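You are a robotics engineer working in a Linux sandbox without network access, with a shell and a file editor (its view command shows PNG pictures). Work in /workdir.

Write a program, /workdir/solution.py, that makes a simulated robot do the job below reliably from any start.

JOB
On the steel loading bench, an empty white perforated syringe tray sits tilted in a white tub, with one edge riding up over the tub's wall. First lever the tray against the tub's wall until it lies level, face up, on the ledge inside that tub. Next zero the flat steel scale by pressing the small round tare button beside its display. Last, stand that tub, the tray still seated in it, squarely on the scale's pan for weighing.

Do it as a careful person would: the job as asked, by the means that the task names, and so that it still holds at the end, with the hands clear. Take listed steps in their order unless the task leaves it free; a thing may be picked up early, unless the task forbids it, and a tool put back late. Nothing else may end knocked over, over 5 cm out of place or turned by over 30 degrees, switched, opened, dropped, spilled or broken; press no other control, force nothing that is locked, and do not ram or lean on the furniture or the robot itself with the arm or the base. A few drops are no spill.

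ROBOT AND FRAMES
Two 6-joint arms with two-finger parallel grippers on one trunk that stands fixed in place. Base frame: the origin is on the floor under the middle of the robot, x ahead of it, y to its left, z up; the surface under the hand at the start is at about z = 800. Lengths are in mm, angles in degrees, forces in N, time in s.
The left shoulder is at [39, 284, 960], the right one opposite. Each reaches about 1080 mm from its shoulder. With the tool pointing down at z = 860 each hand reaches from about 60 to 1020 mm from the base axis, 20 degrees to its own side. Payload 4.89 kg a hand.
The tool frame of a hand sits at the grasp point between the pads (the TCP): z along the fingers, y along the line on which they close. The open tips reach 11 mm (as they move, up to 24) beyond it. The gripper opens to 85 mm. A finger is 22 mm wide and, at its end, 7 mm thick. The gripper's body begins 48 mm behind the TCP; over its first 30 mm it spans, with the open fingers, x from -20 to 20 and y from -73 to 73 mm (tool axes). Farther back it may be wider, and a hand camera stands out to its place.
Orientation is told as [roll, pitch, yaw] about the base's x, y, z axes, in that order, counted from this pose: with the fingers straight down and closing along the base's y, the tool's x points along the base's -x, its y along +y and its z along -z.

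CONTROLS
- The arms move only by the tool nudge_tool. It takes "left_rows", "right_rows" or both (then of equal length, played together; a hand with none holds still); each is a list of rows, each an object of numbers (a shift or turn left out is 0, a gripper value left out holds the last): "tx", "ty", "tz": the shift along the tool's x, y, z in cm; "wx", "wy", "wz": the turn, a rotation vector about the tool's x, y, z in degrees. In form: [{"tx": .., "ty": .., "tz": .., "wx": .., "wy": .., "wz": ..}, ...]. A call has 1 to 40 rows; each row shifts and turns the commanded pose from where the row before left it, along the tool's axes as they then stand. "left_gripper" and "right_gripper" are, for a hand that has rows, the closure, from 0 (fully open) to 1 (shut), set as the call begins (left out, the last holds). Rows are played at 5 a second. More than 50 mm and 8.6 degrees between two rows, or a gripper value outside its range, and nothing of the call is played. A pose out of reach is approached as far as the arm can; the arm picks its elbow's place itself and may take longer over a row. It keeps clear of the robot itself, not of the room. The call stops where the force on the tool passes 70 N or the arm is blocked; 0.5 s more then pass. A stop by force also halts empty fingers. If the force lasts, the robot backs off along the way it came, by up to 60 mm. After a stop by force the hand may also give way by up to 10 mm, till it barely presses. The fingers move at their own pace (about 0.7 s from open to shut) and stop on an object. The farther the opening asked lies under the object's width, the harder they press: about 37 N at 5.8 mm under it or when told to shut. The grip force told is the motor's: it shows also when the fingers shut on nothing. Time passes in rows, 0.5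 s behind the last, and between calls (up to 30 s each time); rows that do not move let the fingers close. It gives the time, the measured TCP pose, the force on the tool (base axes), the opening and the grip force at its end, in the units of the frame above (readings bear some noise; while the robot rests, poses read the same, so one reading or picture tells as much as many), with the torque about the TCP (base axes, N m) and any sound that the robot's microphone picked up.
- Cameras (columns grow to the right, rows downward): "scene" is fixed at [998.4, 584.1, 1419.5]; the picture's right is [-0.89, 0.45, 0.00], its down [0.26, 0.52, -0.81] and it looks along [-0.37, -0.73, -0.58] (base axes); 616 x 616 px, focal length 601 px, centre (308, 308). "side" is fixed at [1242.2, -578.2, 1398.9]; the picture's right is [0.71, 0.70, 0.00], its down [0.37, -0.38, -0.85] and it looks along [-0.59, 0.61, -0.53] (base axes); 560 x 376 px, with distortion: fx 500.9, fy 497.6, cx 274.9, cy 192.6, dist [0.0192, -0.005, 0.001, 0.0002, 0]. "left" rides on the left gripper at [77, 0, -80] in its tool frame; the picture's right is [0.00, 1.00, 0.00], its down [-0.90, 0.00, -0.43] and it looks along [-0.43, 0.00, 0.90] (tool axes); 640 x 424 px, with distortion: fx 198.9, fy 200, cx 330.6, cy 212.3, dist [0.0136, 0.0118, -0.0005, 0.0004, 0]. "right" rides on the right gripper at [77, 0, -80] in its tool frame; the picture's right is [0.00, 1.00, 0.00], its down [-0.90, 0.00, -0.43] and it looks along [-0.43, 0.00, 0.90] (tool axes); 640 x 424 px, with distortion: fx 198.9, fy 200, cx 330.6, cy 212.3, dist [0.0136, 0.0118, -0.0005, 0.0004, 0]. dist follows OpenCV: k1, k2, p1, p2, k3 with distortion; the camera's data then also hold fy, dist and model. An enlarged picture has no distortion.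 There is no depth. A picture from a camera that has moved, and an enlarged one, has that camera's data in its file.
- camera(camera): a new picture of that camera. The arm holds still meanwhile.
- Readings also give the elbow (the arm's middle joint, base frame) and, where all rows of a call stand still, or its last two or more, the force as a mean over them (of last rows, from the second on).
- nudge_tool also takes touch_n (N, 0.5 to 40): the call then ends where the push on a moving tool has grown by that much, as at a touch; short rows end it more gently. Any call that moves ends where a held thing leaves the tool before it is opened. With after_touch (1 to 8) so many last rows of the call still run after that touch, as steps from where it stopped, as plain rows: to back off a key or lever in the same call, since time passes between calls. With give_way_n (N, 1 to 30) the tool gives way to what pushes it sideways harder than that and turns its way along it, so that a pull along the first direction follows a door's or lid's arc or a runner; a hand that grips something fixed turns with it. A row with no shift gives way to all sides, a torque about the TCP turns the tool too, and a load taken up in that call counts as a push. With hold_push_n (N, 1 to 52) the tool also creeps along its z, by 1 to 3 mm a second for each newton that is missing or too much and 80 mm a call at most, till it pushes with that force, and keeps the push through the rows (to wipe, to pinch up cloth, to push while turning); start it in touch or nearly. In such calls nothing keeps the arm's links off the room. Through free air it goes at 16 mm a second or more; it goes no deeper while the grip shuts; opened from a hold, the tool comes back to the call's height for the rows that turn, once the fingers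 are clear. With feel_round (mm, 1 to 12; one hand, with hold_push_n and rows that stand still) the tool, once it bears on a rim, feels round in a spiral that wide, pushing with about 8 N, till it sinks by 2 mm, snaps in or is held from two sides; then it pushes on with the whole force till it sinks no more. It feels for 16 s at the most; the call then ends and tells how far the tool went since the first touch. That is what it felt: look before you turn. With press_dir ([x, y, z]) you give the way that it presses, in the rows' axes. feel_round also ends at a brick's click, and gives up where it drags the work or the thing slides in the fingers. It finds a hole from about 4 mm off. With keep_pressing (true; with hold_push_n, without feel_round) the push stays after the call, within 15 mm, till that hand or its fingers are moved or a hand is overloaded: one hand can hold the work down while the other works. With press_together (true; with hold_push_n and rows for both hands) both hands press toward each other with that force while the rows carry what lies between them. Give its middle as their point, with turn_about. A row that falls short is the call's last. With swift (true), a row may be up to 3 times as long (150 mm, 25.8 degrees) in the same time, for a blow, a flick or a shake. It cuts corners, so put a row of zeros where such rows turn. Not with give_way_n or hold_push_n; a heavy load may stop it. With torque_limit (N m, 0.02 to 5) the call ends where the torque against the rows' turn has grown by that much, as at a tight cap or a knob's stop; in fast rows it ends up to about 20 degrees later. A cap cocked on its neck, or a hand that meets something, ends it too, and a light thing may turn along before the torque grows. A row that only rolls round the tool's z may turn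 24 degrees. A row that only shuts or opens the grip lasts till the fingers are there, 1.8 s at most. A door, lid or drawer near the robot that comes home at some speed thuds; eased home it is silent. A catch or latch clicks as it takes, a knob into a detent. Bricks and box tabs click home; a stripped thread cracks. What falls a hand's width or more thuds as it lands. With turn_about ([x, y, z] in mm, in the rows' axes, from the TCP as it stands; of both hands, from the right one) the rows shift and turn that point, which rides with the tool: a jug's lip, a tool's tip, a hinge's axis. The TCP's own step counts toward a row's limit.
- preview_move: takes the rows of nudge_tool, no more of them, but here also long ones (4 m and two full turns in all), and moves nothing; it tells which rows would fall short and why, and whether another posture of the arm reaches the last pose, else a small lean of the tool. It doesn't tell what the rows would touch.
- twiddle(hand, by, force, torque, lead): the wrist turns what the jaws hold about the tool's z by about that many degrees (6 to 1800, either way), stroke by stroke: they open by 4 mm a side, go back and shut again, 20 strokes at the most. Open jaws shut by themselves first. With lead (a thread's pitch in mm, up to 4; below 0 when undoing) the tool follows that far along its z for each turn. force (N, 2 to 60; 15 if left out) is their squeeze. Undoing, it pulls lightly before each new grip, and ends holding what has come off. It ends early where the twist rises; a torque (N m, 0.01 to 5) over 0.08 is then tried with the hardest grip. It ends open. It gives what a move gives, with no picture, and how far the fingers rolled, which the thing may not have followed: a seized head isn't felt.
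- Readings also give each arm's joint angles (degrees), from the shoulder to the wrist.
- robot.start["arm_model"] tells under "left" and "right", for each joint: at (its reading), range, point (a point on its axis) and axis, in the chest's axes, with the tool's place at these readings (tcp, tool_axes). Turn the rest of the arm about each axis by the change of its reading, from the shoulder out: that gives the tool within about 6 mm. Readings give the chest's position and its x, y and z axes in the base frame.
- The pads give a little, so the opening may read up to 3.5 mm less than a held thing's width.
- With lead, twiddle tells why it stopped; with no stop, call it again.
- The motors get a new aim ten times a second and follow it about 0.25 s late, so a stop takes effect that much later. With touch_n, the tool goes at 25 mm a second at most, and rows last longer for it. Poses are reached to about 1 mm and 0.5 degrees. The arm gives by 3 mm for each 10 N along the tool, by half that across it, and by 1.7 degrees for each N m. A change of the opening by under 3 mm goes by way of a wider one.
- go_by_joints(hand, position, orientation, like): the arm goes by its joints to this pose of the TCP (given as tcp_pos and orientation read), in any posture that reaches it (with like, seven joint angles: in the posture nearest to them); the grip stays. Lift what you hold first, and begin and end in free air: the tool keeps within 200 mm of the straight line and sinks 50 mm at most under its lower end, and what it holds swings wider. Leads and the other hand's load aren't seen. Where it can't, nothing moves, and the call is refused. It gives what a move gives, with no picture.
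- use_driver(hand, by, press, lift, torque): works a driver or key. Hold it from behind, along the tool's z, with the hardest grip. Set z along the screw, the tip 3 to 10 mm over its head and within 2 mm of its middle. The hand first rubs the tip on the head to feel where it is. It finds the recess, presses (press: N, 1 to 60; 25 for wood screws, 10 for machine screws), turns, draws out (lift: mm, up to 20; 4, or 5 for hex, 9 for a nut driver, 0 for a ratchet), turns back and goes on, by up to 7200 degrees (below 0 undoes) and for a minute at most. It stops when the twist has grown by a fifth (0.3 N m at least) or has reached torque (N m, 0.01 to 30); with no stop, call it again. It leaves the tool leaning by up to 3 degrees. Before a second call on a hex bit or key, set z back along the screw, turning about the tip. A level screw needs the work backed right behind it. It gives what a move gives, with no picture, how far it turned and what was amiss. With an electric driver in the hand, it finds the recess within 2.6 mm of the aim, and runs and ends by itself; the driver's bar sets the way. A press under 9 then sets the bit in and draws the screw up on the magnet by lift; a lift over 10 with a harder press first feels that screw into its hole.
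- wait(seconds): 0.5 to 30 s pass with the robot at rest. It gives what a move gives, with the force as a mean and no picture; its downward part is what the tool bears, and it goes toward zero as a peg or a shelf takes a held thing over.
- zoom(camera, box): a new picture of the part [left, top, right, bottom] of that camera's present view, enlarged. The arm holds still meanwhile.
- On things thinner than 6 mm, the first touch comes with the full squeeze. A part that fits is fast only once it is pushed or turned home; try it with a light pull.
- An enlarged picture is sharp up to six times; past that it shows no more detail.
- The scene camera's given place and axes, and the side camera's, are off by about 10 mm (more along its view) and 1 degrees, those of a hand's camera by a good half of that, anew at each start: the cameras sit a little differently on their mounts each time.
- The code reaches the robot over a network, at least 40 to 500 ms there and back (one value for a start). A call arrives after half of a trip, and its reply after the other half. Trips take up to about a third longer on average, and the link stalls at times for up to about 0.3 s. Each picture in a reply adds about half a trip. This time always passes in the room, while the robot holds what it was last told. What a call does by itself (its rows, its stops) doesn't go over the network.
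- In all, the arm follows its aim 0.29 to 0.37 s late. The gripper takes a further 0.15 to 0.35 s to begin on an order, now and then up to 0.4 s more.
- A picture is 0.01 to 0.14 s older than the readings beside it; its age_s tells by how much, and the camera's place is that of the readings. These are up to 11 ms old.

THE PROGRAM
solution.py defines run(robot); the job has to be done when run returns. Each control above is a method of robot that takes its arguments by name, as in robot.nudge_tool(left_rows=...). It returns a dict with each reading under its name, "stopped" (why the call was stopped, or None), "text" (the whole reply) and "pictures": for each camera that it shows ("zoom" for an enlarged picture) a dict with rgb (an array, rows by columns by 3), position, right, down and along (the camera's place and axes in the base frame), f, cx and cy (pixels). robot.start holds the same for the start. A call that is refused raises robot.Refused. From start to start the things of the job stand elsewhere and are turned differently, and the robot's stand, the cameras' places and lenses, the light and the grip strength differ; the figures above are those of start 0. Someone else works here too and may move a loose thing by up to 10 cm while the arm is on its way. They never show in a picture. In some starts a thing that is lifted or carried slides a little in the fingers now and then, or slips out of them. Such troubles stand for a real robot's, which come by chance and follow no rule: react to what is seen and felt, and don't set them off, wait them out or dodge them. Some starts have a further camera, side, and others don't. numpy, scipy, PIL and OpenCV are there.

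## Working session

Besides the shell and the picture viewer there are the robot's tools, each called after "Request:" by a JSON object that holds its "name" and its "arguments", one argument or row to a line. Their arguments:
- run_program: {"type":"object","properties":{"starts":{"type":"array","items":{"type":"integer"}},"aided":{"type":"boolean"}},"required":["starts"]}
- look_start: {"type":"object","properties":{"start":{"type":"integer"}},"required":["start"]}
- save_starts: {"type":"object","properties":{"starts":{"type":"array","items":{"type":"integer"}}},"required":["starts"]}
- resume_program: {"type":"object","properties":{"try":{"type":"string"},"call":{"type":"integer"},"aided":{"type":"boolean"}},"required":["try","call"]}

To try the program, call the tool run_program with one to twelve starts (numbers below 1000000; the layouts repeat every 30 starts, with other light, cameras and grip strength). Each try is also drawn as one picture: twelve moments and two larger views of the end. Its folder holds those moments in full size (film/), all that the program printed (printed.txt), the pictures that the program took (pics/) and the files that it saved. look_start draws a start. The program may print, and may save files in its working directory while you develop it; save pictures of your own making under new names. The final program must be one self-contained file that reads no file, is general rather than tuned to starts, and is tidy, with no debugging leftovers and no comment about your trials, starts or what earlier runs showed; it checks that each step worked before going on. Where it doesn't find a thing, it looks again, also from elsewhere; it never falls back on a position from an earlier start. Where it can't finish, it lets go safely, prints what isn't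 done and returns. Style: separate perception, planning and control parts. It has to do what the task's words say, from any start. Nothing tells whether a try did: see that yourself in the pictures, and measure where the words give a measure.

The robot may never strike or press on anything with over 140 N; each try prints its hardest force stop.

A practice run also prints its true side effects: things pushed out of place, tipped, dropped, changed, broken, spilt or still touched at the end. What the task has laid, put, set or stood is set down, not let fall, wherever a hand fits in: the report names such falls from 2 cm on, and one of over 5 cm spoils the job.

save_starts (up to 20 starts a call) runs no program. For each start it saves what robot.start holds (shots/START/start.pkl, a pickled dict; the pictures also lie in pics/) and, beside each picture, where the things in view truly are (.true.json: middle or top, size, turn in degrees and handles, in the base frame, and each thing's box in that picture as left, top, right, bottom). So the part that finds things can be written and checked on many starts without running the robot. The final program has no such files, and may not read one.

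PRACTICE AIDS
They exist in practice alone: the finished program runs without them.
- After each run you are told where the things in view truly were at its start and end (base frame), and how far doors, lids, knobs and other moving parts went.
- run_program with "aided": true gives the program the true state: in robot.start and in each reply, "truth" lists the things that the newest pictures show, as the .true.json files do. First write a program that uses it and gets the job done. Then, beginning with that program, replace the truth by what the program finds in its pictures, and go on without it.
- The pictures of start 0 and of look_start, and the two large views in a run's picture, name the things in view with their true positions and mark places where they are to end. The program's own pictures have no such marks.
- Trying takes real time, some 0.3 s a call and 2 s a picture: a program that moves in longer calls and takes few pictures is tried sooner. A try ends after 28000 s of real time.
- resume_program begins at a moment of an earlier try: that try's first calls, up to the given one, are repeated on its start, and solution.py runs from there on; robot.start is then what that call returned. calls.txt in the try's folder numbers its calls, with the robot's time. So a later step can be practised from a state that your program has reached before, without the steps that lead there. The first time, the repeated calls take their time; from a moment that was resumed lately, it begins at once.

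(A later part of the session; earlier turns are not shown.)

Request:
{"name": "run_program", "arguments": {
  "starts": [3000,6031,9062,12093,15124,18155,21186,24217,27248,30279]
}}

```text
start 3000: the program ran to its end; ended at 162 s after 86 calls; force stops 0; side effects: none; picture: runs/027_start3000/film.png
truly, at the start (base frame, mm): empty syringe tray middle [691.0, -113.0, 900.0], turned -116.0 degrees; seat of tub A438 top [653.0, -193.0, 866.0], turned -116.0 degrees; tare button middle [794.0, 38.0, 819.0], slid to -0.0 (shut 0.0, open 2.0); empty syringe tub middle [653.0, -193.0, 848.0], turned -116.0 degrees; kitchen scale pan top [938.0, 116.0, 818.0], turned -90.0 degrees; sponge middle [610.0, 146.0, 816.0]; magnifying glass middle [615.0, 341.0, 809.0], turned -85.0 degrees
truly, at the end (base frame, mm): empty syringe tray middle [938.0, 117.0, 893.0], turned -180.0 degrees; seat of tub A438 top [935.0, 117.0, 884.0], turned -180.0 degrees; tare button middle [794.0, 38.0, 819.0], slid to -0.0 (shut 0.0, open 2.0); empty syringe tub middle [935.0, 117.0, 866.0], turned -180.0 degrees; kitchen scale pan top [938.0, 116.0, 818.0], turned -90.0 degrees; tip cap middle [627.0, -698.0, 808.0], turned -88.0 degrees; sound sample syringe middle [661.0, -632.0, 809.0], turned -87.0 degrees; tip cap middle [627.0, -725.0, 808.0], turned -94.0 degrees; steel sample dish middle [660.0, -680.0, 811.0], turned -90.0 degrees; wiping cloth middle [678.0, 618.0, 801.0], its own corners [[575.0, 718.0, 803.0], [576.0, 521.0, 801.0], [774.0, 521.0, 801.0], [773.0, 718.0, 802.0]], 100% lying open; sound sample syringe middle [661.0, -697.0, 809.0], turned -88.0 degrees; cracked sample syringe middle [661.0, -727.0, 809.0], turned -94.0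 degrees
truly, parts that move: tare button slides from 0 (shut) to 2 (open) mm: -0 at the start, -0 to 1.6 on the way, -0 at the end
The tray is seated, the scale is zeroed and the tub stands on its pan.

start 6031: the program ran to its end; ended at 161 s after 83 calls; force stops 0; side effects: none; picture: runs/027_start6031/film.png
truly, at the start (base frame, mm): empty syringe tray middle [509.0, -246.0, 900.0], turned -2.0 degrees; seat of tub A438 top [598.0, -249.0, 866.0], turned -2.0 degrees; tare button middle [752.0, 42.0, 819.0], slid to -0.0 (shut 0.0, open 2.0); empty syringe tub middle [598.0, -249.0, 848.0], turned -2.0 degrees; kitchen scale pan top [896.0, 120.0, 818.0], turned -90.0 degrees; sponge middle [568.0, 150.0, 816.0]; magnifying glass middle [573.0, 345.0, 809.0], turned -85.0 degrees; marker cap middle [872.0, -187.0, 808.0], turned 8.0 degrees; batch card middle [688.0, 370.0, 800.0], turned -86.0 degrees
truly, at the end (base frame, mm): empty syringe tray middle [896.0, 120.0, 893.0], turned 0.0 degrees; seat of tub A438 top [897.0, 120.0, 884.0], turned 0.0 degrees; tare button middle [752.0, 42.0, 819.0], slid to -0.0 (shut 0.0, open 2.0); empty syringe tub middle [897.0, 120.0, 866.0], turned 0.0 degrees; kitchen scale pan top [896.0, 120.0, 818.0], turned -90.0 degrees; tip cap middle [627.0, -684.0, 808.0], turned -87.0 degrees; tip cap middle [627.0, -711.0, 808.0], turned -92.0 degrees; wiping cloth middle [678.0, 568.0, 801.0], its own corners [[575.0, 668.0, 803.0], [576.0, 471.0, 801.0], [774.0, 471.0, 801.0], [773.0, 668.0, 802.0]], 100% lying open; sound sample syringe middle [661.0, -682.0, 809.0], turned -87.0 degrees; magnifying glass middle [573.0, 345.0, 809.0], turned -85.0 degrees; tip cap middle [627.0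, -748.0, 808.0], turned -88.0 degrees; sound sample syringe middle [661.0, -712.0, 809.0], turned -92.0 degrees; tip cap middle [627.0, -775.0, 808.0], turned -94.0 degrees; steel sample dish middle [660.0, -730.0, 811.0], turned -90.0 degrees; sound sample syringe middle [661.0, -747.0, 809.0], turned -88.0 degrees
truly, parts that move: tare button slides from 0 (shut) to 2 (open) mm: -0 at the start, -0 to 1.6 on the way, -0 at the end; spray bottle trigger turns from 0 (shut) to 20 (open) degrees: -0 at the start, -0 to -0 on the way, -0 at the end
The tray is seated, the scale is zeroed and the tub stands on its pan.

start 9062: the program ran to its end; ended at 177 s after 83 calls; force stops 0; side effects: none; picture: runs/027_start9062/film.png
truly, at the start (base frame, mm): empty syringe tray middle [462.0, -168.0, 900.0], turned -32.0 degrees; seat of tub A438 top [537.0, -215.0, 866.0], turned -32.0 degrees; tare button middle [718.0, 92.0, 819.0], slid to -0.0 (shut 0.0, open 2.0); empty syringe tub middle [537.0, -215.0, 848.0], turned -32.0 degrees; kitchen scale pan top [862.0, 170.0, 818.0], turned -90.0 degrees; sponge middle [534.0, 200.0, 816.0]; marker cap middle [822.0, -137.0, 808.0], turned 8.0 degrees; sound sample syringe middle [611.0, -632.0, 809.0], turned -87.0 degrees; tip cap middle [577.0, -634.0, 808.0], turned -87.0 degrees; felt marker middle [815.0, -84.0, 808.0], turned 8.0 degrees; reject pot lid middle [940.0, -120.0, 916.0], turned -90.0 degrees; tip cap middle [577.0, -661.0, 808.0], turned -92.0 degrees; sound sample syringe middle [611.0, -662.0, 809.0], turned -92.0 degrees; magnifying glass middle [539.0, 395.0, 809.0], turned -85.0 degrees
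truly, at the end (base frame, mm): empty syringe tray middle [863.0, 171.0, 893.0], turned 0.0 degrees; seat of tub A438 top [865.0, 170.0, 884.0], turned 0.0 degrees; tare button middle [718.0, 92.0, 819.0], slid to -0.0 (shut 0.0, open 2.0); empty syringe tub middle [865.0, 170.0, 866.0], turned 0.0 degrees; kitchen scale pan top [862.0, 170.0, 818.0], turned -90.0 degrees; tip cap middle [577.0, -634.0, 808.0], turned -87.0 degrees; tip cap middle [577.0, -661.0, 808.0], turned -92.0 degrees; sound sample syringe middle [611.0, -632.0, 809.0], turned -87.0 degrees; tip cap middle [577.0, -698.0, 808.0], turned -88.0 degrees; sound sample syringe middle [611.0, -662.0, 809.0], turned -92.0 degrees; tip cap middle [577.0, -725.0, 808.0], turned -94.0 degrees; wiping cloth middle [628.0, 618.0, 801.0], its own corners [[525.0, 718.0, 803.0], [526.0, 521.0, 801.0], [724.0, 521.0, 801.0], [723.0, 718.0, 802.0]], 100% lying open; steel sample dish middle [610.0, -680.0, 811.0], turned -90.0 degrees; magnifying glass middle [539.0, 395.0, 809.0], turned -85.0 degrees; sound sample syringe middle [611.0, -697.0, 809.0], turned -88.0 degrees; cracked sample syringe middle [611.0, -727.0, 809.0], turned -94.0 degrees
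truly, parts that move: tare button slides from 0 (shut) to 2 (open) mm: -0 at the start, -0 to 1.6 on the way, -0 at the end; spray bottle trigger turns from 0 (shut) to 20 (open) degrees: -0 at the start, -0 to -0 on the way, -0 at the end
The tray is seated, the scale is zeroed and the tub stands on its pan.

start 12093: the program ran to its end; ended at 157 s after 92 calls; force stops 0; side effects: none; picture: runs/027_start12093/film.png
truly, at the start (base frame, mm): empty syringe tray middle [608.0, -177.0, 900.0], turned -144.0 degrees; seat of tub A438 top [536.0, -229.0, 866.0], turned -144.0 degrees; tare button middle [829.0, 142.0, 819.0], slid to -0.0 (shut 0.0, open 2.0); empty syringe tub middle [536.0, -229.0, 848.0], turned -144.0 degrees; kitchen scale pan top [973.0, 220.0, 818.0], turned -90.0 degrees; sponge middle [645.0, 250.0, 816.0]
truly, at the end (base frame, mm): empty syringe tray middle [972.0, 222.0, 893.0], turned 180.0 degrees; seat of tub A438 top [969.0, 222.0, 884.0], turned 180.0 degrees; tare button middle [829.0, 142.0, 819.0], slid to -0.0 (shut 0.0, open 2.0); empty syringe tub middle [969.0, 222.0, 866.0], turned 180.0 degrees; kitchen scale pan top [973.0, 220.0, 818.0], turned -90.0 degrees; tip cap middle [677.0, -584.0, 808.0], turned -87.0 degrees; tip cap middle [677.0, -611.0, 808.0], turned -92.0 degrees; magnifying glass middle [650.0, 445.0, 809.0], turned -85.0 degrees; sound sample syringe middle [711.0, -582.0, 809.0], turned -87.0 degrees; sound sample syringe middle [711.0, -612.0, 809.0], turned -92.0 degrees; steel sample dish middle [710.0, -630.0, 811.0], turned -90.0 degrees; sound sample syringe middle [711.0, -647.0, 809.0], turned -88.0 degrees
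truly, parts that move: tare button slides from 0 (shut) to 2 (open) mm: -0 at the start, -0 to 1.5 on the way, -0 at the end; spray bottle trigger turns from 0 (shut) to 20 (open) degrees: -0 at the start, -0 to -0 on the way, -0 at the end
The tray is seated, the scale is zeroed and the tub stands on its pan.

start 15124: the program ran to its end; ended at 148 s after 84 calls; force stops 0; side effects: none; picture: runs/027_start15124/film.png
truly, at the start (base frame, mm): empty syringe tray middle [562.0, -132.0, 900.0], turned -30.0 degrees; seat of tub A438 top [639.0, -176.0, 866.0], turned -30.0 degrees; tare button middle [793.0, 92.0, 819.0], slid to -0.0 (shut 0.0, open 2.0); empty syringe tub middle [639.0, -176.0, 848.0], turned -30.0 degrees; kitchen scale pan top [937.0, 170.0, 818.0], turned -90.0 degrees; sponge middle [609.0, 200.0, 816.0]; magnifying glass middle [614.0, 395.0, 809.0], turned -85.0 degrees; batch card middle [729.0, 420.0, 800.0], turned -86.0 degrees; tip cap middle [677.0, -634.0, 808.0], turned -87.0 degrees; sound sample syringe middle [711.0, -632.0, 809.0], turned -87.0 degrees; marker cap middle [922.0, -137.0, 808.0], turned 8.0 degrees
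truly, at the end (base frame, mm): empty syringe tray middle [938.0, 170.0, 893.0], turned 0.0 degrees; seat of tub A438 top [940.0, 170.0, 884.0], turned 0.0 degrees; tare button middle [793.0, 92.0, 819.0], slid to -0.0 (shut 0.0, open 2.0); empty syringe tub middle [940.0, 170.0, 866.0], turned 0.0 degrees; kitchen scale pan top [937.0, 170.0, 818.0], turned -90.0 degrees; magnifying glass middle [614.0, 395.0, 809.0], turned -85.0 degrees; tip cap middle [677.0, -698.0, 808.0], turned -88.0 degrees; tip cap middle [677.0, -725.0, 808.0], turned -94.0 degrees
truly, parts that move: tare button slides from 0 (shut) to 2 (open) mm: -0 at the start, -0 to 1.6 on the way, -0 at the end; spray bottle trigger turns from 0 (shut) to 20 (open) degrees: -0 at the start, -0 to -0 on the way, -0 at the end; left bench drawer slides from 0 (shut) to 340 (open) mm: 0 at the start, 0 to 0 on the way, 0 at the end
The tray is seated, the scale is zeroed and the tub stands on its pan.

start 18155: the program ran to its end; ended at 152 s after 86 calls; force stops 0; side effects: none; picture: runs/027_start18155/film.png
truly, at the start (base frame, mm): empty syringe tray middle [491.0, -235.0, 900.0], turned 54.0 degrees; seat of tub A438 top [544.0, -163.0, 866.0], turned 54.0 degrees; tare button middle [794.0, -8.0, 819.0], slid to -0.0 (shut 0.0, open 2.0); empty syringe tub middle [544.0, -163.0, 848.0], turned 54.0 degrees; kitchen scale pan top [938.0, 70.0, 818.0], turned -90.0 degrees; sponge middle [610.0, 100.0, 816.0]; magnifying glass middle [615.0, 295.0, 809.0], turned -85.0 degrees; marker cap middle [872.0, -187.0, 808.0], turned 8.0 degrees; batch card middle [730.0, 320.0, 800.0], turned -86.0 degrees; felt marker middle [865.0, -134.0, 808.0], turned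 8.0 degrees; reject pot lid middle [990.0, -170.0, 916.0], turned -90.0 degrees
truly, at the end (base frame, mm): empty syringe tray middle [939.0, 70.0, 893.0], turned 0.0 degrees; seat of tub A438 top [942.0, 68.0, 884.0], turned 0.0 degrees; tare button middle [794.0, -8.0, 819.0], slid to -0.0 (shut 0.0, open 2.0); empty syringe tub middle [942.0, 68.0, 866.0], turned 0.0 degrees; kitchen scale pan top [938.0, 70.0, 818.0], turned -90.0 degrees; tip cap middle [627.0, -684.0, 808.0], turned -87.0 degrees; wiping cloth middle [678.0, 568.0, 801.0], its own corners [[575.0, 668.0, 803.0], [576.0, 471.0, 801.0], [774.0, 471.0, 801.0], [773.0, 668.0, 802.0]], 100% lying open; tip cap middle [627.0, -711.0, 808.0], turned -92.0 degrees; sound sample syringe middle [661.0, -682.0, 809.0], turned -87.0 degrees; tip cap middle [627.0, -748.0, 808.0], turned -88.0 degrees; sound sample syringe middle [661.0, -712.0, 809.0], turned -92.0 degrees; steel sample dish middle [660.0, -730.0, 811.0], turned -90.0 degrees; tip cap middle [627.0, -775.0, 808.0], turned -94.0 degrees
truly, parts that move: tare button slides from 0 (shut) to 2 (open) mm: -0 at the start, -0 to 1.5 on the way, -0 at the end
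The tray is seated, the scale is zeroed and the tub stands on its pan.

start 21186: the program ran to its end; ended at 165 s after 86 calls; force stops 0; side effects: none; picture: runs/027_start21186/film.png
truly, at the start (base frame, mm): empty syringe tray middle [609.0, -350.0, 900.0], turned 3.0 degrees; seat of tub A438 top [698.0, -346.0, 866.0], turned 3.0 degrees; tare button middle [844.0, -8.0, 819.0], slid to -0.0 (shut 0.0, open 2.0); empty syringe tub middle [698.0, -346.0, 848.0], turned 3.0 degrees; kitchen scale pan top [988.0, 70.0, 818.0], turned -90.0 degrees; sponge middle [660.0, 100.0, 816.0]; tip cap middle [677.0, -684.0, 808.0], turned -87.0 degrees; magnifying glass middle [665.0, 295.0, 809.0], turned -85.0 degrees; sound sample syringe middle [711.0, -682.0, 809.0], turned -87.0 degrees; tip cap middle [677.0, -711.0, 808.0], turned -92.0 degrees; sound sample syringe middle [711.0, -712.0, 809.0], turned -92.0 degrees; steel sample dish middle [710.0, -730.0, 811.0], turned -90.0 degrees; tip cap middle [677.0, -748.0, 808.0], turned -88.0 degrees; sound sample syringe middle [711.0, -747.0, 809.0], turned -88.0 degrees; tip cap middle [677.0, -775.0, 808.0], turned -94.0 degrees; cracked sample syringe middle [711.0, -777.0, 809.0], turned -94.0 degrees
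truly, at the end (base frame, mm): empty syringe tray middle [988.0, 71.0, 893.0], turned 0.0 degrees; seat of tub A438 top [990.0, 71.0, 884.0], turned 0.0 degrees; tare button middle [844.0, -8.0, 819.0], slid to -0.0 (shut 0.0, open 2.0); empty syringe tub middle [990.0, 71.0, 866.0], turned 0.0 degrees; kitchen scale pan top [988.0, 70.0, 818.0], turned -90.0 degrees; tip cap middle [677.0, -684.0, 808.0], turned -87.0 degrees; tip cap middle [677.0, -711.0, 808.0], turned -92.0 degrees
truly, parts that move: tare button slides from 0 (shut) to 2 (open) mm: -0 at the start, -0 to 1.6 on the way, -0 at the end
The tray is seated, the scale is zeroed and the tub stands on its pan.

start 24217: the program ran to its end; ended at 152 s after 86 calls; force stops 0; side effects: none; picture: runs/027_start24217/film.png
truly, at the start (base frame, mm): empty syringe tray middle [497.0, -225.0, 900.0], turned -91.0 degrees; seat of tub A438 top [495.0, -314.0, 866.0], turned -91.0 degrees; tare button middle [755.0, 42.0, 819.0], slid to -0.0 (shut 0.0, open 2.0); empty syringe tub middle [495.0, -314.0, 848.0], turned -91.0 degrees; kitchen scale pan top [899.0, 120.0, 818.0], turned -90.0 degrees; sponge middle [571.0, 150.0, 816.0]; magnifying glass middle [576.0, 345.0, 809.0], turned -85.0 degrees; tip cap middle [627.0, -684.0, 808.0], turned -87.0 degrees
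truly, at the end (base frame, mm): empty syringe tray middle [899.0, 121.0, 893.0], turned -1.0 degrees; seat of tub A438 top [900.0, 122.0, 884.0], turned 0.0 degrees; tare button middle [755.0, 42.0, 819.0], slid to -0.0 (shut 0.0, open 2.0); empty syringe tub middle [900.0, 122.0, 866.0], turned 0.0 degrees; kitchen scale pan top [899.0, 120.0, 818.0], turned -90.0 degrees; tip cap middle [627.0, -684.0, 808.0], turned -87.0 degrees; tip cap middle [627.0, -711.0, 808.0], turned -92.0 degrees; wiping cloth middle [678.0, 568.0, 801.0], its own corners [[575.0, 668.0, 803.0], [576.0, 471.0, 801.0], [774.0, 471.0, 801.0], [773.0, 668.0, 802.0]], 100% lying open; sound sample syringe middle [661.0, -682.0, 809.0], turned -87.0 degrees; tip cap middle [627.0, -748.0, 808.0], turned -88.0 degrees; magnifying glass middle [576.0, 345.0, 809.0], turned -85.0 degrees; sound sample syringe middle [661.0, -712.0, 809.0], turned -92.0 degrees; steel sample dish middle [660.0, -730.0, 811.0], turned -90.0 degrees; tip cap middle [627.0, -775.0, 808.0], turned -94.0 degrees; sound sample syringe middle [661.0, -747.0, 809.0], turned -88.0 degrees
truly, parts that move: tare button slides from 0 (shut) to 2 (open) mm: -0 at the start, -0 to 1.6 on the way, -0 at the end
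The tray is seated, the scale is zeroed and the tub stands on its pan.

start 27248: the program ran to its end; ended at 166 s after 92 calls; force stops 0; side effects: none; picture: runs/027_start27248/film.png
truly, at the start (base frame, mm): empty syringe tray middle [425.0, -396.0, 900.0], turned 88.0 degrees; seat of tub A438 top [428.0, -307.0, 866.0], turned 88.0 degrees; tare button middle [749.0, 42.0, 819.0], slid to -0.0 (shut 0.0, open 2.0); empty syringe tub middle [428.0, -307.0, 848.0], turned 88.0 degrees; kitchen scale pan top [893.0, 120.0, 818.0], turned -90.0 degrees; sponge middle [565.0, 150.0, 816.0]; magnifying glass middle [570.0, 345.0, 809.0], turned -85.0 degrees; tip cap middle [627.0, -683.0, 808.0], turned -87.0 degrees; sound sample syringe middle [661.0, -682.0, 809.0], turned -87.0 degrees; tip cap middle [627.0, -711.0, 808.0], turned -92.0 degrees; bench scale middle [875.0, 120.0, 809.0], turned -90.0 degrees; batch card middle [685.0, 370.0, 800.0], turned -86.0 degrees; sound sample syringe middle [661.0, -712.0, 809.0], turned -92.0 degrees; steel sample dish middle [660.0, -730.0, 811.0], turned -90.0 degrees; tip cap middle [627.0, -748.0, 808.0], turned -88.0 degrees; glass syringe middle [843.0, -634.0, 854.0], turned -90.0 degrees
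truly, at the end (base frame, mm): empty syringe tray middle [890.0, 123.0, 893.0], turned -180.0 degrees; seat of tub A438 top [888.0, 123.0, 884.0], turned -180.0 degrees; tare button middle [749.0, 42.0, 819.0], slid to -0.0 (shut 0.0, open 2.0); empty syringe tub middle [888.0, 123.0, 866.0], turned -180.0 degrees; kitchen scale pan top [893.0, 120.0, 818.0], turned -90.0 degrees; tip cap middle [627.0, -683.0, 808.0], turned -87.0 degrees; tip cap middle [627.0, -711.0, 808.0], turned -92.0 degrees; wiping cloth middle [678.0, 568.0, 801.0], its own corners [[575.0, 668.0, 803.0], [576.0, 471.0, 801.0], [774.0, 471.0, 801.0], [773.0, 669.0, 802.0]], 100% lying open; tip cap middle [627.0, -748.0, 808.0], turned -88.0 degrees; magnifying glass middle [570.0, 345.0, 809.0], turned -85.0 degrees; sound sample syringe middle [661.0, -712.0, 809.0], turned -92.0 degrees; steel sample dish middle [660.0, -730.0, 811.0], turned -90.0 degrees; tip cap middle [628.0, -774.0, 808.0], turned -94.0 degrees; sound sample syringe middle [661.0, -747.0, 809.0], turned -88.0 degrees
truly, parts that move: tare button slides from 0 (shut) to 2 (open) mm: -0 at the start, -0 to 1.6 on the way, -0 at the end; right bench drawer slides from 0 (shut) to 340 (open) mm: 0 at the start, 0 to 0 on the way, 0 at the end
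The tray is seated, the scale is zeroed and the tub stands on its pan.

start 30279: the program ran to its end; ended at 145 s after 83 calls; force stops 0; side effects: none; picture: runs/027_start30279/film.png
truly, at the start (base frame, mm): empty syringe tray middle [604.0, -144.0, 900.0], turned 159.0 degrees; seat of tub A438 top [521.0, -113.0, 866.0], turned 159.0 degrees; tare button middle [747.0, 92.0, 819.0], slid to -0.0 (shut 0.0, open 2.0); empty syringe tub middle [521.0, -113.0, 848.0], turned 159.0 degrees; kitchen scale pan top [891.0, 170.0, 818.0], turned -90.0 degrees; sponge middle [563.0, 200.0, 816.0]; magnifying glass middle [568.0, 395.0, 809.0], turned -85.0 degrees; batch card middle [683.0, 420.0, 800.0], turned -86.0 degrees; ink pad middle [838.0, 390.0, 808.0], turned -90.0 degrees; spray bottle trigger middle [971.0, 405.0, 1025.0], turned to -0.0 degrees (shut 0.0, open 20.0); bench scale middle [873.0, 170.0, 809.0], turned -90.0 degrees
truly, at the end (base frame, mm): empty syringe tray middle [892.0, 172.0, 893.0], turned 180.0 degrees; seat of tub A438 top [892.0, 173.0, 884.0], turned 180.0 degrees; tare button middle [747.0, 92.0, 819.0], slid to -0.0 (shut 0.0, open 2.0); empty syringe tub middle [892.0, 173.0, 866.0], turned 180.0 degrees; kitchen scale pan top [891.0, 170.0, 818.0], turned -90.0 degrees; tip cap middle [627.0, -634.0, 808.0], turned -87.0 degrees; tip cap middle [627.0, -661.0, 808.0], turned -92.0 degrees; magnifying glass middle [568.0, 395.0, 809.0], turned -85.0 degrees; tip cap middle [627.0, -698.0, 808.0], turned -88.0 degrees; sound sample syringe middle [661.0, -632.0, 809.0], turned -87.0 degrees; tip cap middle [627.0, -725.0, 808.0], turned -94.0 degrees; sound sample syringe middle [661.0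, -662.0, 809.0], turned -92.0 degrees; wiping cloth middle [678.0, 618.0, 801.0], its own corners [[575.0, 718.0, 803.0], [576.0, 521.0, 801.0], [774.0, 521.0, 801.0], [773.0, 718.0, 802.0]], 100% lying open; steel sample dish middle [660.0, -680.0, 811.0], turned -90.0 degrees; cracked sample syringe middle [661.0, -727.0, 809.0], turned -94.0 degrees; batch card middle [683.0, 420.0, 800.0], turned -86.0 degrees
truly, parts that move: tare button slides from 0 (shut) to 2 (open) mm: -0 at the start, -0 to 1.5 on the way, -0 at the end; spray bottle trigger turns from 0 (shut) to 20 (open) degrees: -0 at the start, -0 to -0 on the way, -0 at the end
The tray is seated, the scale is zeroed and the tub stands on its pan.
```

```bash
cd /workdir && grep -n "TUB_INNER_HALF_LENGTH" -r src solution.py; cat mk.sh; wc -l solution.py
```

```text
src/a_head.py:42:TUB_INNER_HALF_LENGTH = 124.0
solution.py:42:TUB_INNER_HALF_LENGTH = 124.0
cd /workdir; cat src/*.py > core.py; if [ "$1" = final ]; then cp core.py solution.py; else cat core.py dev_suffix.py "$@" > solution.py; fi; python3 -c "import core"
1257 solution.py
```

```bash
cd /workdir && sed -n 1,420p solution.py
```

```text
"""Seat a tilted syringe tray in its tub, tare the scale, and stand the tub on the pan.

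Perception  finds the tray by its pattern of holes, which also serves to calibrate the
            cameras, and the scale by its button, its display and its outline.
Planning    turns those poses into tool poses that the arms can reach.
Control     plays the poses as rows, and Job runs the steps and checks each of them.

Lengths are in mm, angles in degrees and forces in N. A pose is a 4 x 4 matrix.
"""
import itertools
from collections import namedtuple

import cv2
import numpy as np
from scipy import ndimage
from scipy.optimize import least_squares
from scipy.spatial import cKDTree
from scipy.spatial.distance import cdist
from scipy.spatial.transform import Rotation

# ======================================================================================
# Dimensions
# ======================================================================================

HANDS = ("left", "right")
NOMINAL_BENCH_Z = 800.0

# Tray: a thin plate under a perforated block. Origin in the middle of the block's top,
# x along its length and, while it is tilted, downhill.
TRAY_HALF_LENGTH = 120.0
TRAY_HEIGHT = 19.0
BLOCK_HALF_LENGTH = 102.5
BLOCK_HEIGHT = 15.0
HOLE_RADIUS = 4.8
HOLE_PITCH = np.array([10.13, 11.62])
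HOLE_GRID = (20, 16)                  # a chequerboard: every other site is a hole

# Tub: origin in the middle of its underside, x along its length.
LEDGE_HEIGHT = 66.0
SEATED_HEIGHT = LEDGE_HEIGHT + TRAY_HEIGHT
RIM_HEIGHT = 97.0
TUB_INNER_HALF_LENGTH = 124.0
RIM_HALF_SPACING = 115.3              # to the middle of the flange on a long wall

# Scale: origin in the middle of the pan's top, x pointing away from the display.
SCALE_HEIGHT = 18.0
SCALE_OUTLINE = (-178.0, 142.0, -120.0, 120.0)
DISPLAY_OUTLINE = (-156.0, -132.0, -30.0, 30.0)
DISPLAY_MIDDLE = np.array([-144.0, 0.0, 0.0])
BUTTON = np.array([-144.0, -78.0, 0.0])
PANEL_MIDDLE = (DISPLAY_MIDDLE + BUTTON) / 2
BUTTON_HEIGHT = 3.0
BUTTON_RADIUS = 9.0

# Gripper, in the tool frame.
TIP_REACH = 24.0
FINGER_HALF_WIDTH = 11.0
FULL_OPENING = 85.0
HAND_CAMERA_AT = np.array([77.0, 0.0, -80.0])
HAND_CAMERA_PITCH = 25.5


# ======================================================================================
# Geometry
# ======================================================================================

def shift(x=0.0, y=0.0, z=0.0):
    pose = np.eye(4)
    pose[:3, 3] = x, y, z
    return pose


def turn(axes, angles):
    pose = np.eye(4)
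    pose[:3, :3] = Rotation.from_euler(axes, angles, degrees=True).as_matrix()
    return pose


def from_vector(vector):
    """The pose for a shift and a rotation vector."""
    pose = shift(*vector[:3])
    pose[:3, :3] = Rotation.from_rotvec(vector[3:6], degrees=True).as_matrix()
    return pose


def to_vector(pose):
    return np.r_[pose[:3, 3], Rotation.from_matrix(pose[:3, :3]).as_rotvec(degrees=True)]


def between(first, second):
    """The second pose in the frame of the first."""
    return np.linalg.inv(first) @ second


def separation(first, second):
    """The distance and the angle between two poses."""
    vector = to_vector(between(first, second))
    return np.linalg.norm(vector[:3]), np.linalg.norm(vector[3:])


def differ(first, second, distance, angle):
    return bool(np.any(np.greater(separation(first, second), (distance, angle))))


def apply(pose, points):
    return np.asarray(points, float) @ pose[:3, :3].T + pose[:3, 3]


def yaw_of(pose):
    return np.degrees(np.arctan2(pose[1, 0], pose[0, 0]))


def tilt_of(pose):
    return np.degrees(np.arccos(np.clip(pose[2, 2], -1.0, 1.0)))


def wrapped(angle, period=360.0):
    return (angle + period / 2) % period - period / 2


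def level_pose(pose, height):
    """The pose laid level at this height."""
    return shift(pose[0, 3], pose[1, 3], height) @ turn("z", yaw_of(pose))


def blend(first, second, share):
    return first @ from_vector(share * to_vector(between(first, second)))


def step_count(first, second, stride, swing):
    distance, angle = separation(first, second)
    return max(1, int(np.ceil(max(distance / stride, angle / swing))))


def subdivide(waypoints, stride, swing):
    """Evenly spaced poses through the waypoints, without the first one."""
    poses = []
    for first, second in zip(waypoints, waypoints[1:]):
        count = step_count(first, second, stride, swing)
        poses += [blend(first, second, (index + 1) / count) for index in range(count)]
    return poses


def nearest_on_path(waypoints, pose):
    candidates = waypoints[:1] + subdivide(waypoints, 0.5, 0.2)
    return min(candidates, key=lambda candidate: np.linalg.norm(np.multiply(separation(candidate, pose), (1.0, 2.0))))


TOOL_DOWN = turn("y", 180)
HALF_TURN = turn("z", 180)
HAND_CAMERA = shift(*HAND_CAMERA_AT) @ turn("y", -HAND_CAMERA_PITCH) @ turn("z", 90)


# ======================================================================================
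# Perception
# ======================================================================================

# A tray in one view: how many holes were seen, and those that were measured, with their pixels.
Sighting = namedtuple("Sighting", "view pose count holes pixels")


class View:
    """An undistorted picture and the pose of the camera that took it."""

    def __init__(self, camera, picture, mount):
        self.camera = camera
        self.matrix = np.array([[picture["f"], 0.0, picture["cx"] - 0.5],
                                [0.0, picture.get("fy", picture["f"]), picture["cy"] - 0.5],
                                [0.0, 0.0, 1.0]])
        rgb = np.ascontiguousarray(picture["rgb"], dtype=np.uint8)
        if picture.get("dist") is not None:
            rgb = cv2.undistort(rgb, self.matrix, np.array(picture["dist"], float))
        self.log_rgb = np.log(rgb.astype(np.float32) + 20.0)
        self.stated_pose = shift(*picture["position"])
        axes = np.array([picture["right"], picture["down"], picture["along"]], float).T
        self.stated_pose[:3, :3] = Rotation.from_matrix(axes).as_matrix()
        self.pose = self.stated_pose @ mount

    def project(self, points, camera_pose=None):
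        pose = self.pose if camera_pose is None else camera_pose
        rays = apply(np.linalg.inv(pose), points) @ self.matrix.T
        pixels = rays[..., :2] / np.maximum(rays[..., 2:], 1.0)
        return np.where(rays[..., 2:] > 1.0, pixels, -1000.0)

    def contains(self, pixels):
        height, width = self.log_rgb.shape[:2]
        return np.all((pixels > 2) & (pixels < [width - 3, height - 3]), axis=-1)


class Patch:
    """A view redrawn on the xy plane of a frame; rows run along x, columns along y."""

    def __init__(self, view, frame, half_size, step):
        self.frame, self.step = frame, step
        self.middle = np.ceil(np.broadcast_to(half_size, 2) / step).astype(int)
        cells = np.stack(np.indices(2 * self.middle + 1), axis=-1)
        pixels = view.project(apply(frame, self.points(cells))).astype(np.float32)
        self.seen = view.contains(pixels)
        self.colour = cv2.remap(view.log_rgb, np.clip(pixels, -10, 10000), None,
                                cv2.INTER_LINEAR, borderMode=cv2.BORDER_REPLICATE)
        self.grey = self.colour.mean(axis=2)

    def points(self, cells):
        flat = (np.asarray(cells) - self.middle) * self.step
        return np.concatenate([flat, np.zeros_like(flat[..., :1])], axis=-1)

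    def cells(self, points):
        return np.asarray(points)[..., :2] / self.step + self.middle

    def sample(self, image, points):
        coordinates = np.moveaxis(self.cells(points), -1, 0)
        return ndimage.map_coordinates(image, coordinates, order=1, output=float)

    def blurred(self, image, sigma):
        return cv2.GaussianBlur(image, (0, 0), sigma / self.step)

    def edges(self, image, softness):
        """Gradients along x and y, scaled so that any clear edge counts about 1."""
        along_x, along_y = np.gradient(self.blurred(image, max(0.5, 0.7 * self.step)), self.step)
        strength = np.hypot(along_x, along_y)
        nearby = ndimage.maximum_filter(strength, 2 * int(np.ceil(1.5 / self.step)) + 1)
        weight = (self.seen / (nearby + softness)).astype(np.float32)
        return along_x * weight, along_y * weight

    def dark_discs(self, radius):
        """How well the outline of a dark disc fits round each cell, up to 1."""
        reach = int(np.ceil((radius + 2.0) / self.step))
        x, y = np.mgrid[-reach:reach + 1, -reach:reach + 1] * self.step
        distance = np.hypot(x, y) + 1e-6
        ring = np.exp(-0.5 * ((distance - radius) / max(0.35, 0.6 * self.step)) ** 2)
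        ring /= ring.sum() * distance
        along_x, along_y = self.edges(self.grey, 0.04)
        return cv2.filter2D(along_x, -1, ring * x) + cv2.filter2D(along_y, -1, ring * y)

    def peaks(self, image, spacing, least):
        """Local maxima as points of the plane, the strongest first."""
        highest = ndimage.maximum_filter(image, 2 * int(spacing / self.step) + 1)
        cells = np.argwhere((image == highest) & (image > least) & self.seen)
        return self.points(cells[np.argsort(-image[tuple(cells.T)])])

    def peak_near(self, image, point, reach):
        """The sub-cell place and height of the maximum near a point; height 0 if none."""
        size = int(np.ceil(reach / self.step))
        corner = np.round(self.cells(point)).astype(int) - size
        window = image[corner[0]:corner[0] + 2 * size + 1, corner[1]:corner[1] + 2 * size + 1]
        row, column = np.unravel_index(np.argmax(window), window.shape)
        if not (0 < row < 2 * size and 0 < column < 2 * size):
            return point, 0.0
        lines = window[row - 1:row + 2, column], window[row, column - 1:column + 2]
        fine = [0.5 * (a - c) / (a - 2 * b + c - 1e-9) for a, b, c in lines]
        return self.points(corner + [row, column] + np.array(fine)), window[row, column]


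# ---- The tray ------------------------------------------------------------------------

def site_points(sites):
    flat = np.asarray(sites) * HOLE_PITCH
    return np.concatenate([flat, np.zeros_like(flat[..., :1])], axis=-1)


GRID_MIDDLE = (np.array(HOLE_GRID) - 1) / 2
HOLES = site_points([site - GRID_MIDDLE for site in np.ndindex(HOLE_GRID) if sum(site) % 2 == 0])


def mapped(homography, points):
    return cv2.perspectiveTransform(np.asarray(points, float)[None], homography)[0]


def lattice_basis(spots, tree, index):
    """Two steps that lead from a spot to further spots both ways, or None."""
    offsets = spots[tree.query(spots[index], k=7)[1][1:]] - spots[index]
    mirrored = tree.query(spots[index] - offsets)[0] < 2.5
    steps = offsets[mirrored & (np.linalg.norm(offsets, axis=1) < 24.0)]
    for first, second in itertools.combinations(steps, 2):
        area = np.linalg.det([first, second])
        if 0.45 < abs(area) / (2 * HOLE_PITCH.prod()) < 1.9:
            return first, second * np.sign(area)
    return None


def grow_lattice(spots, origin, basis):
    """The indices and whole-number coordinates of the spots that continue a lattice."""
    to_lattice = np.linalg.inv(np.vstack([np.column_stack([*basis, origin]), [0, 0, 1]]))
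    for radius in (1.5, 2.3, 3.3, 4.5, 6.0, 8.0, 11.0, 15.0, 20.0):
        exact = mapped(to_lattice, spots)
        whole = np.round(exact)
        members = np.flatnonzero((np.linalg.norm(exact - whole, axis=1) < 0.2)
                                 & (np.linalg.norm(whole, axis=1) < radius))
        members = members[(cdist(whole[members], whole[members]) < 1.5).sum(axis=1) > 3]
        if len(members) < 7:
            return None
        to_lattice = cv2.findHomography(spots[members], whole[members])[0]
        if to_lattice is None:
            return None
    return members, whole[members]


def find_lattices(patch):
    """Regular fields of dark spots, each as (points in the base frame, coordinates)."""
    darkness = patch.blurred(patch.grey, 6.0) - patch.blurred(patch.grey, 2.5)
    points = patch.peaks(darkness, 4.0, 0.025)
    if len(points) < 30:
        return
    spots = points[:, :2]
    tree, used = cKDTree(spots), np.zeros(len(spots), bool)
    for index in range(len(spots)):
        basis = None if used[index] else lattice_basis(spots, tree, index)
        grown = grow_lattice(spots, spots[index], basis) if basis else None
        if grown and len(grown[0]) >= 25 and used[grown[0]].mean() < 0.7:
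            used[grown[0]] = True
            yield apply(patch.frame, points[grown[0]]), grown[1]


def fit_pose(view, pose, holes, pixels):
    """The pose, near the given one, that puts the holes on their pixels, and each miss."""
    def misses(vector):
        return (view.project(apply(pose @ from_vector(vector), holes)) - pixels).ravel()

    fit = least_squares(misses, np.zeros(6), loss="soft_l1", f_scale=0.5, max_nfev=30)
    pose = pose @ from_vector(fit.x)
    depth = apply(between(view.pose, pose), holes)[:, 2]
    return pose, np.linalg.norm(fit.fun.reshape(-1, 2), axis=1) * depth / view.matrix[0, 0]


def lattice_poses(view, points, coordinates):
    """The plausible poses of a tray that shows this lattice, with a hole at the origin."""
    pixels = view.project(points)
    coordinates = coordinates - np.round(coordinates.mean(axis=0))
    for entries in itertools.product((-1, 0, 1), repeat=4):
        change = np.reshape(entries, (2, 2))
        if entries[:2] < (0, 0) or round(np.linalg.det(change)) != 1:
            continue
        holes = site_points(coordinates @ change @ [[1, -1], [1, 1]])
        affine = np.linalg.lstsq(holes + [0, 0, 1], points, rcond=None)[0]
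        if np.linalg.cond(affine[:2, :2]) > 2.0:
            continue
        yaw = np.degrees(np.arctan2(affine[0, 1] - affine[1, 0], affine[0, 0] + affine[1, 1]))
        pose, misses = fit_pose(view, shift(*affine[2]) @ turn("z", yaw), holes, pixels)
        if np.median(misses) < 1.5 and tilt_of(pose) < 30 and abs(pose[2, 3] - affine[2, 2]) < 65:
            yield pose


def centre_pattern(view, pose):
    """Slides a lattice pose by whole holes onto the tray's middle; None if that is unclear."""
    patch = Patch(view, pose, 230.0, 1.0)
    sites = np.stack(np.mgrid[-21:22, -18:19], axis=-1)
    points = site_points(sites)
    is_site = sites.sum(axis=-1) % 2 == 0
    discs = ndimage.maximum_filter(patch.dark_discs(HOLE_RADIUS), 5)
    is_hole = is_site & (patch.sample(discs, points) > 0.33)
    if is_hole.sum() < 30:
        return None
    light = patch.sample(ndimage.maximum_filter(patch.grey, 13), points)
    in_plain_view = (patch.sample(patch.seen * 1.0, points) > 0.5) & (
        patch.sample(ndimage.minimum_filter(patch.grey, 7), points) > np.median(light[is_hole]) - 0.9)
    votes = np.where(is_hole, 1.0, -0.6 * (is_site & in_plain_view))
    totals = np.lib.stride_tricks.sliding_window_view(votes, HOLE_GRID).sum(axis=(2, 3))
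    totals[~is_site[:totals.shape[0], :totals.shape[1]]] = -np.inf
    second, best = np.sort(totals, axis=None)[-2:]
    if best < 30 or best - second < 2.0:
        return None
    corner = sites[np.unravel_index(np.argmax(totals), totals.shape)]
    return pose @ shift(*site_points(corner + GRID_MIDDLE))


def seen_through(view, pose):
    """Which holes the camera looks through: they show as crescents and are hard to centre."""
    rays = between(pose, view.pose)[:3, 3] - HOLES
    return np.linalg.norm(rays[:, :2], axis=1) * TRAY_HEIGHT < 2 * HOLE_RADIUS * rays[:, 2]


def refine_tray(view, pose):
    """Measures each hole near where the pose expects it; a Sighting, or None."""
    for reach in (3.0, 1.5):
        patch = Patch(view, pose, 112.0, 0.4)
        discs = patch.dark_discs(HOLE_RADIUS)
        places, fits = map(np.array, zip(*(patch.peak_near(discs, hole, reach) for hole in HOLES)))
        clear = fits > max(0.3, 0.75 * np.percentile(fits, 85))
        if clear.sum() < 30:
            return None
        dark = clear & ~seen_through(view, pose)
        used = dark if dark.sum() >= 50 else clear
        holes, pixels = HOLES[used], view.project(apply(pose, places[used]))
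        pose, misses = fit_pose(view, pose, holes, pixels)
    close = misses < 0.7
    if close.sum() < 30 or close.mean() < 0.7:
        return None
    return Sighting(view, pose, int(clear.sum() * close.mean()), holes[close], pixels[close])


def find_trays(view, near, half_size):
    """All trays that the view shows round a point, the best seen first."""
    sightings = []
    for points, coordinates in find_lattices(Patch(view, shift(*near), half_size, 1.0)):
        for pose in lattice_poses(view, points, coordinates):
            centred = centre_pattern(view, pose)
            sighting = None if centred is None else refine_tray(view, centred)
            if sighting:
                sightings.append(sighting)
    distinct = []
    for sighting in sorted(sightings, key=lambda sighting: -sighting.count):
        if all(separation(sighting.pose, other.pose)[0] > 200 for other in distinct):
            distinct.append(sighting)
    return distinct


def facing(sighting, direction):
    """The tray looks the same after a half turn: picks the end that points this way."""
    if sighting.pose[:3, 0] @ direction >= 0:
        return sighting
    return sighting._replace(pose=sighting.pose @ HALF_TURN, holes=-sighting.holes)


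def cameras_of(sightings):
    return {sighting.view.camera for sighting in sightings}


def calibrate(sightings):
    """Fits one tray pose and each camera's mount to the sightings.
```

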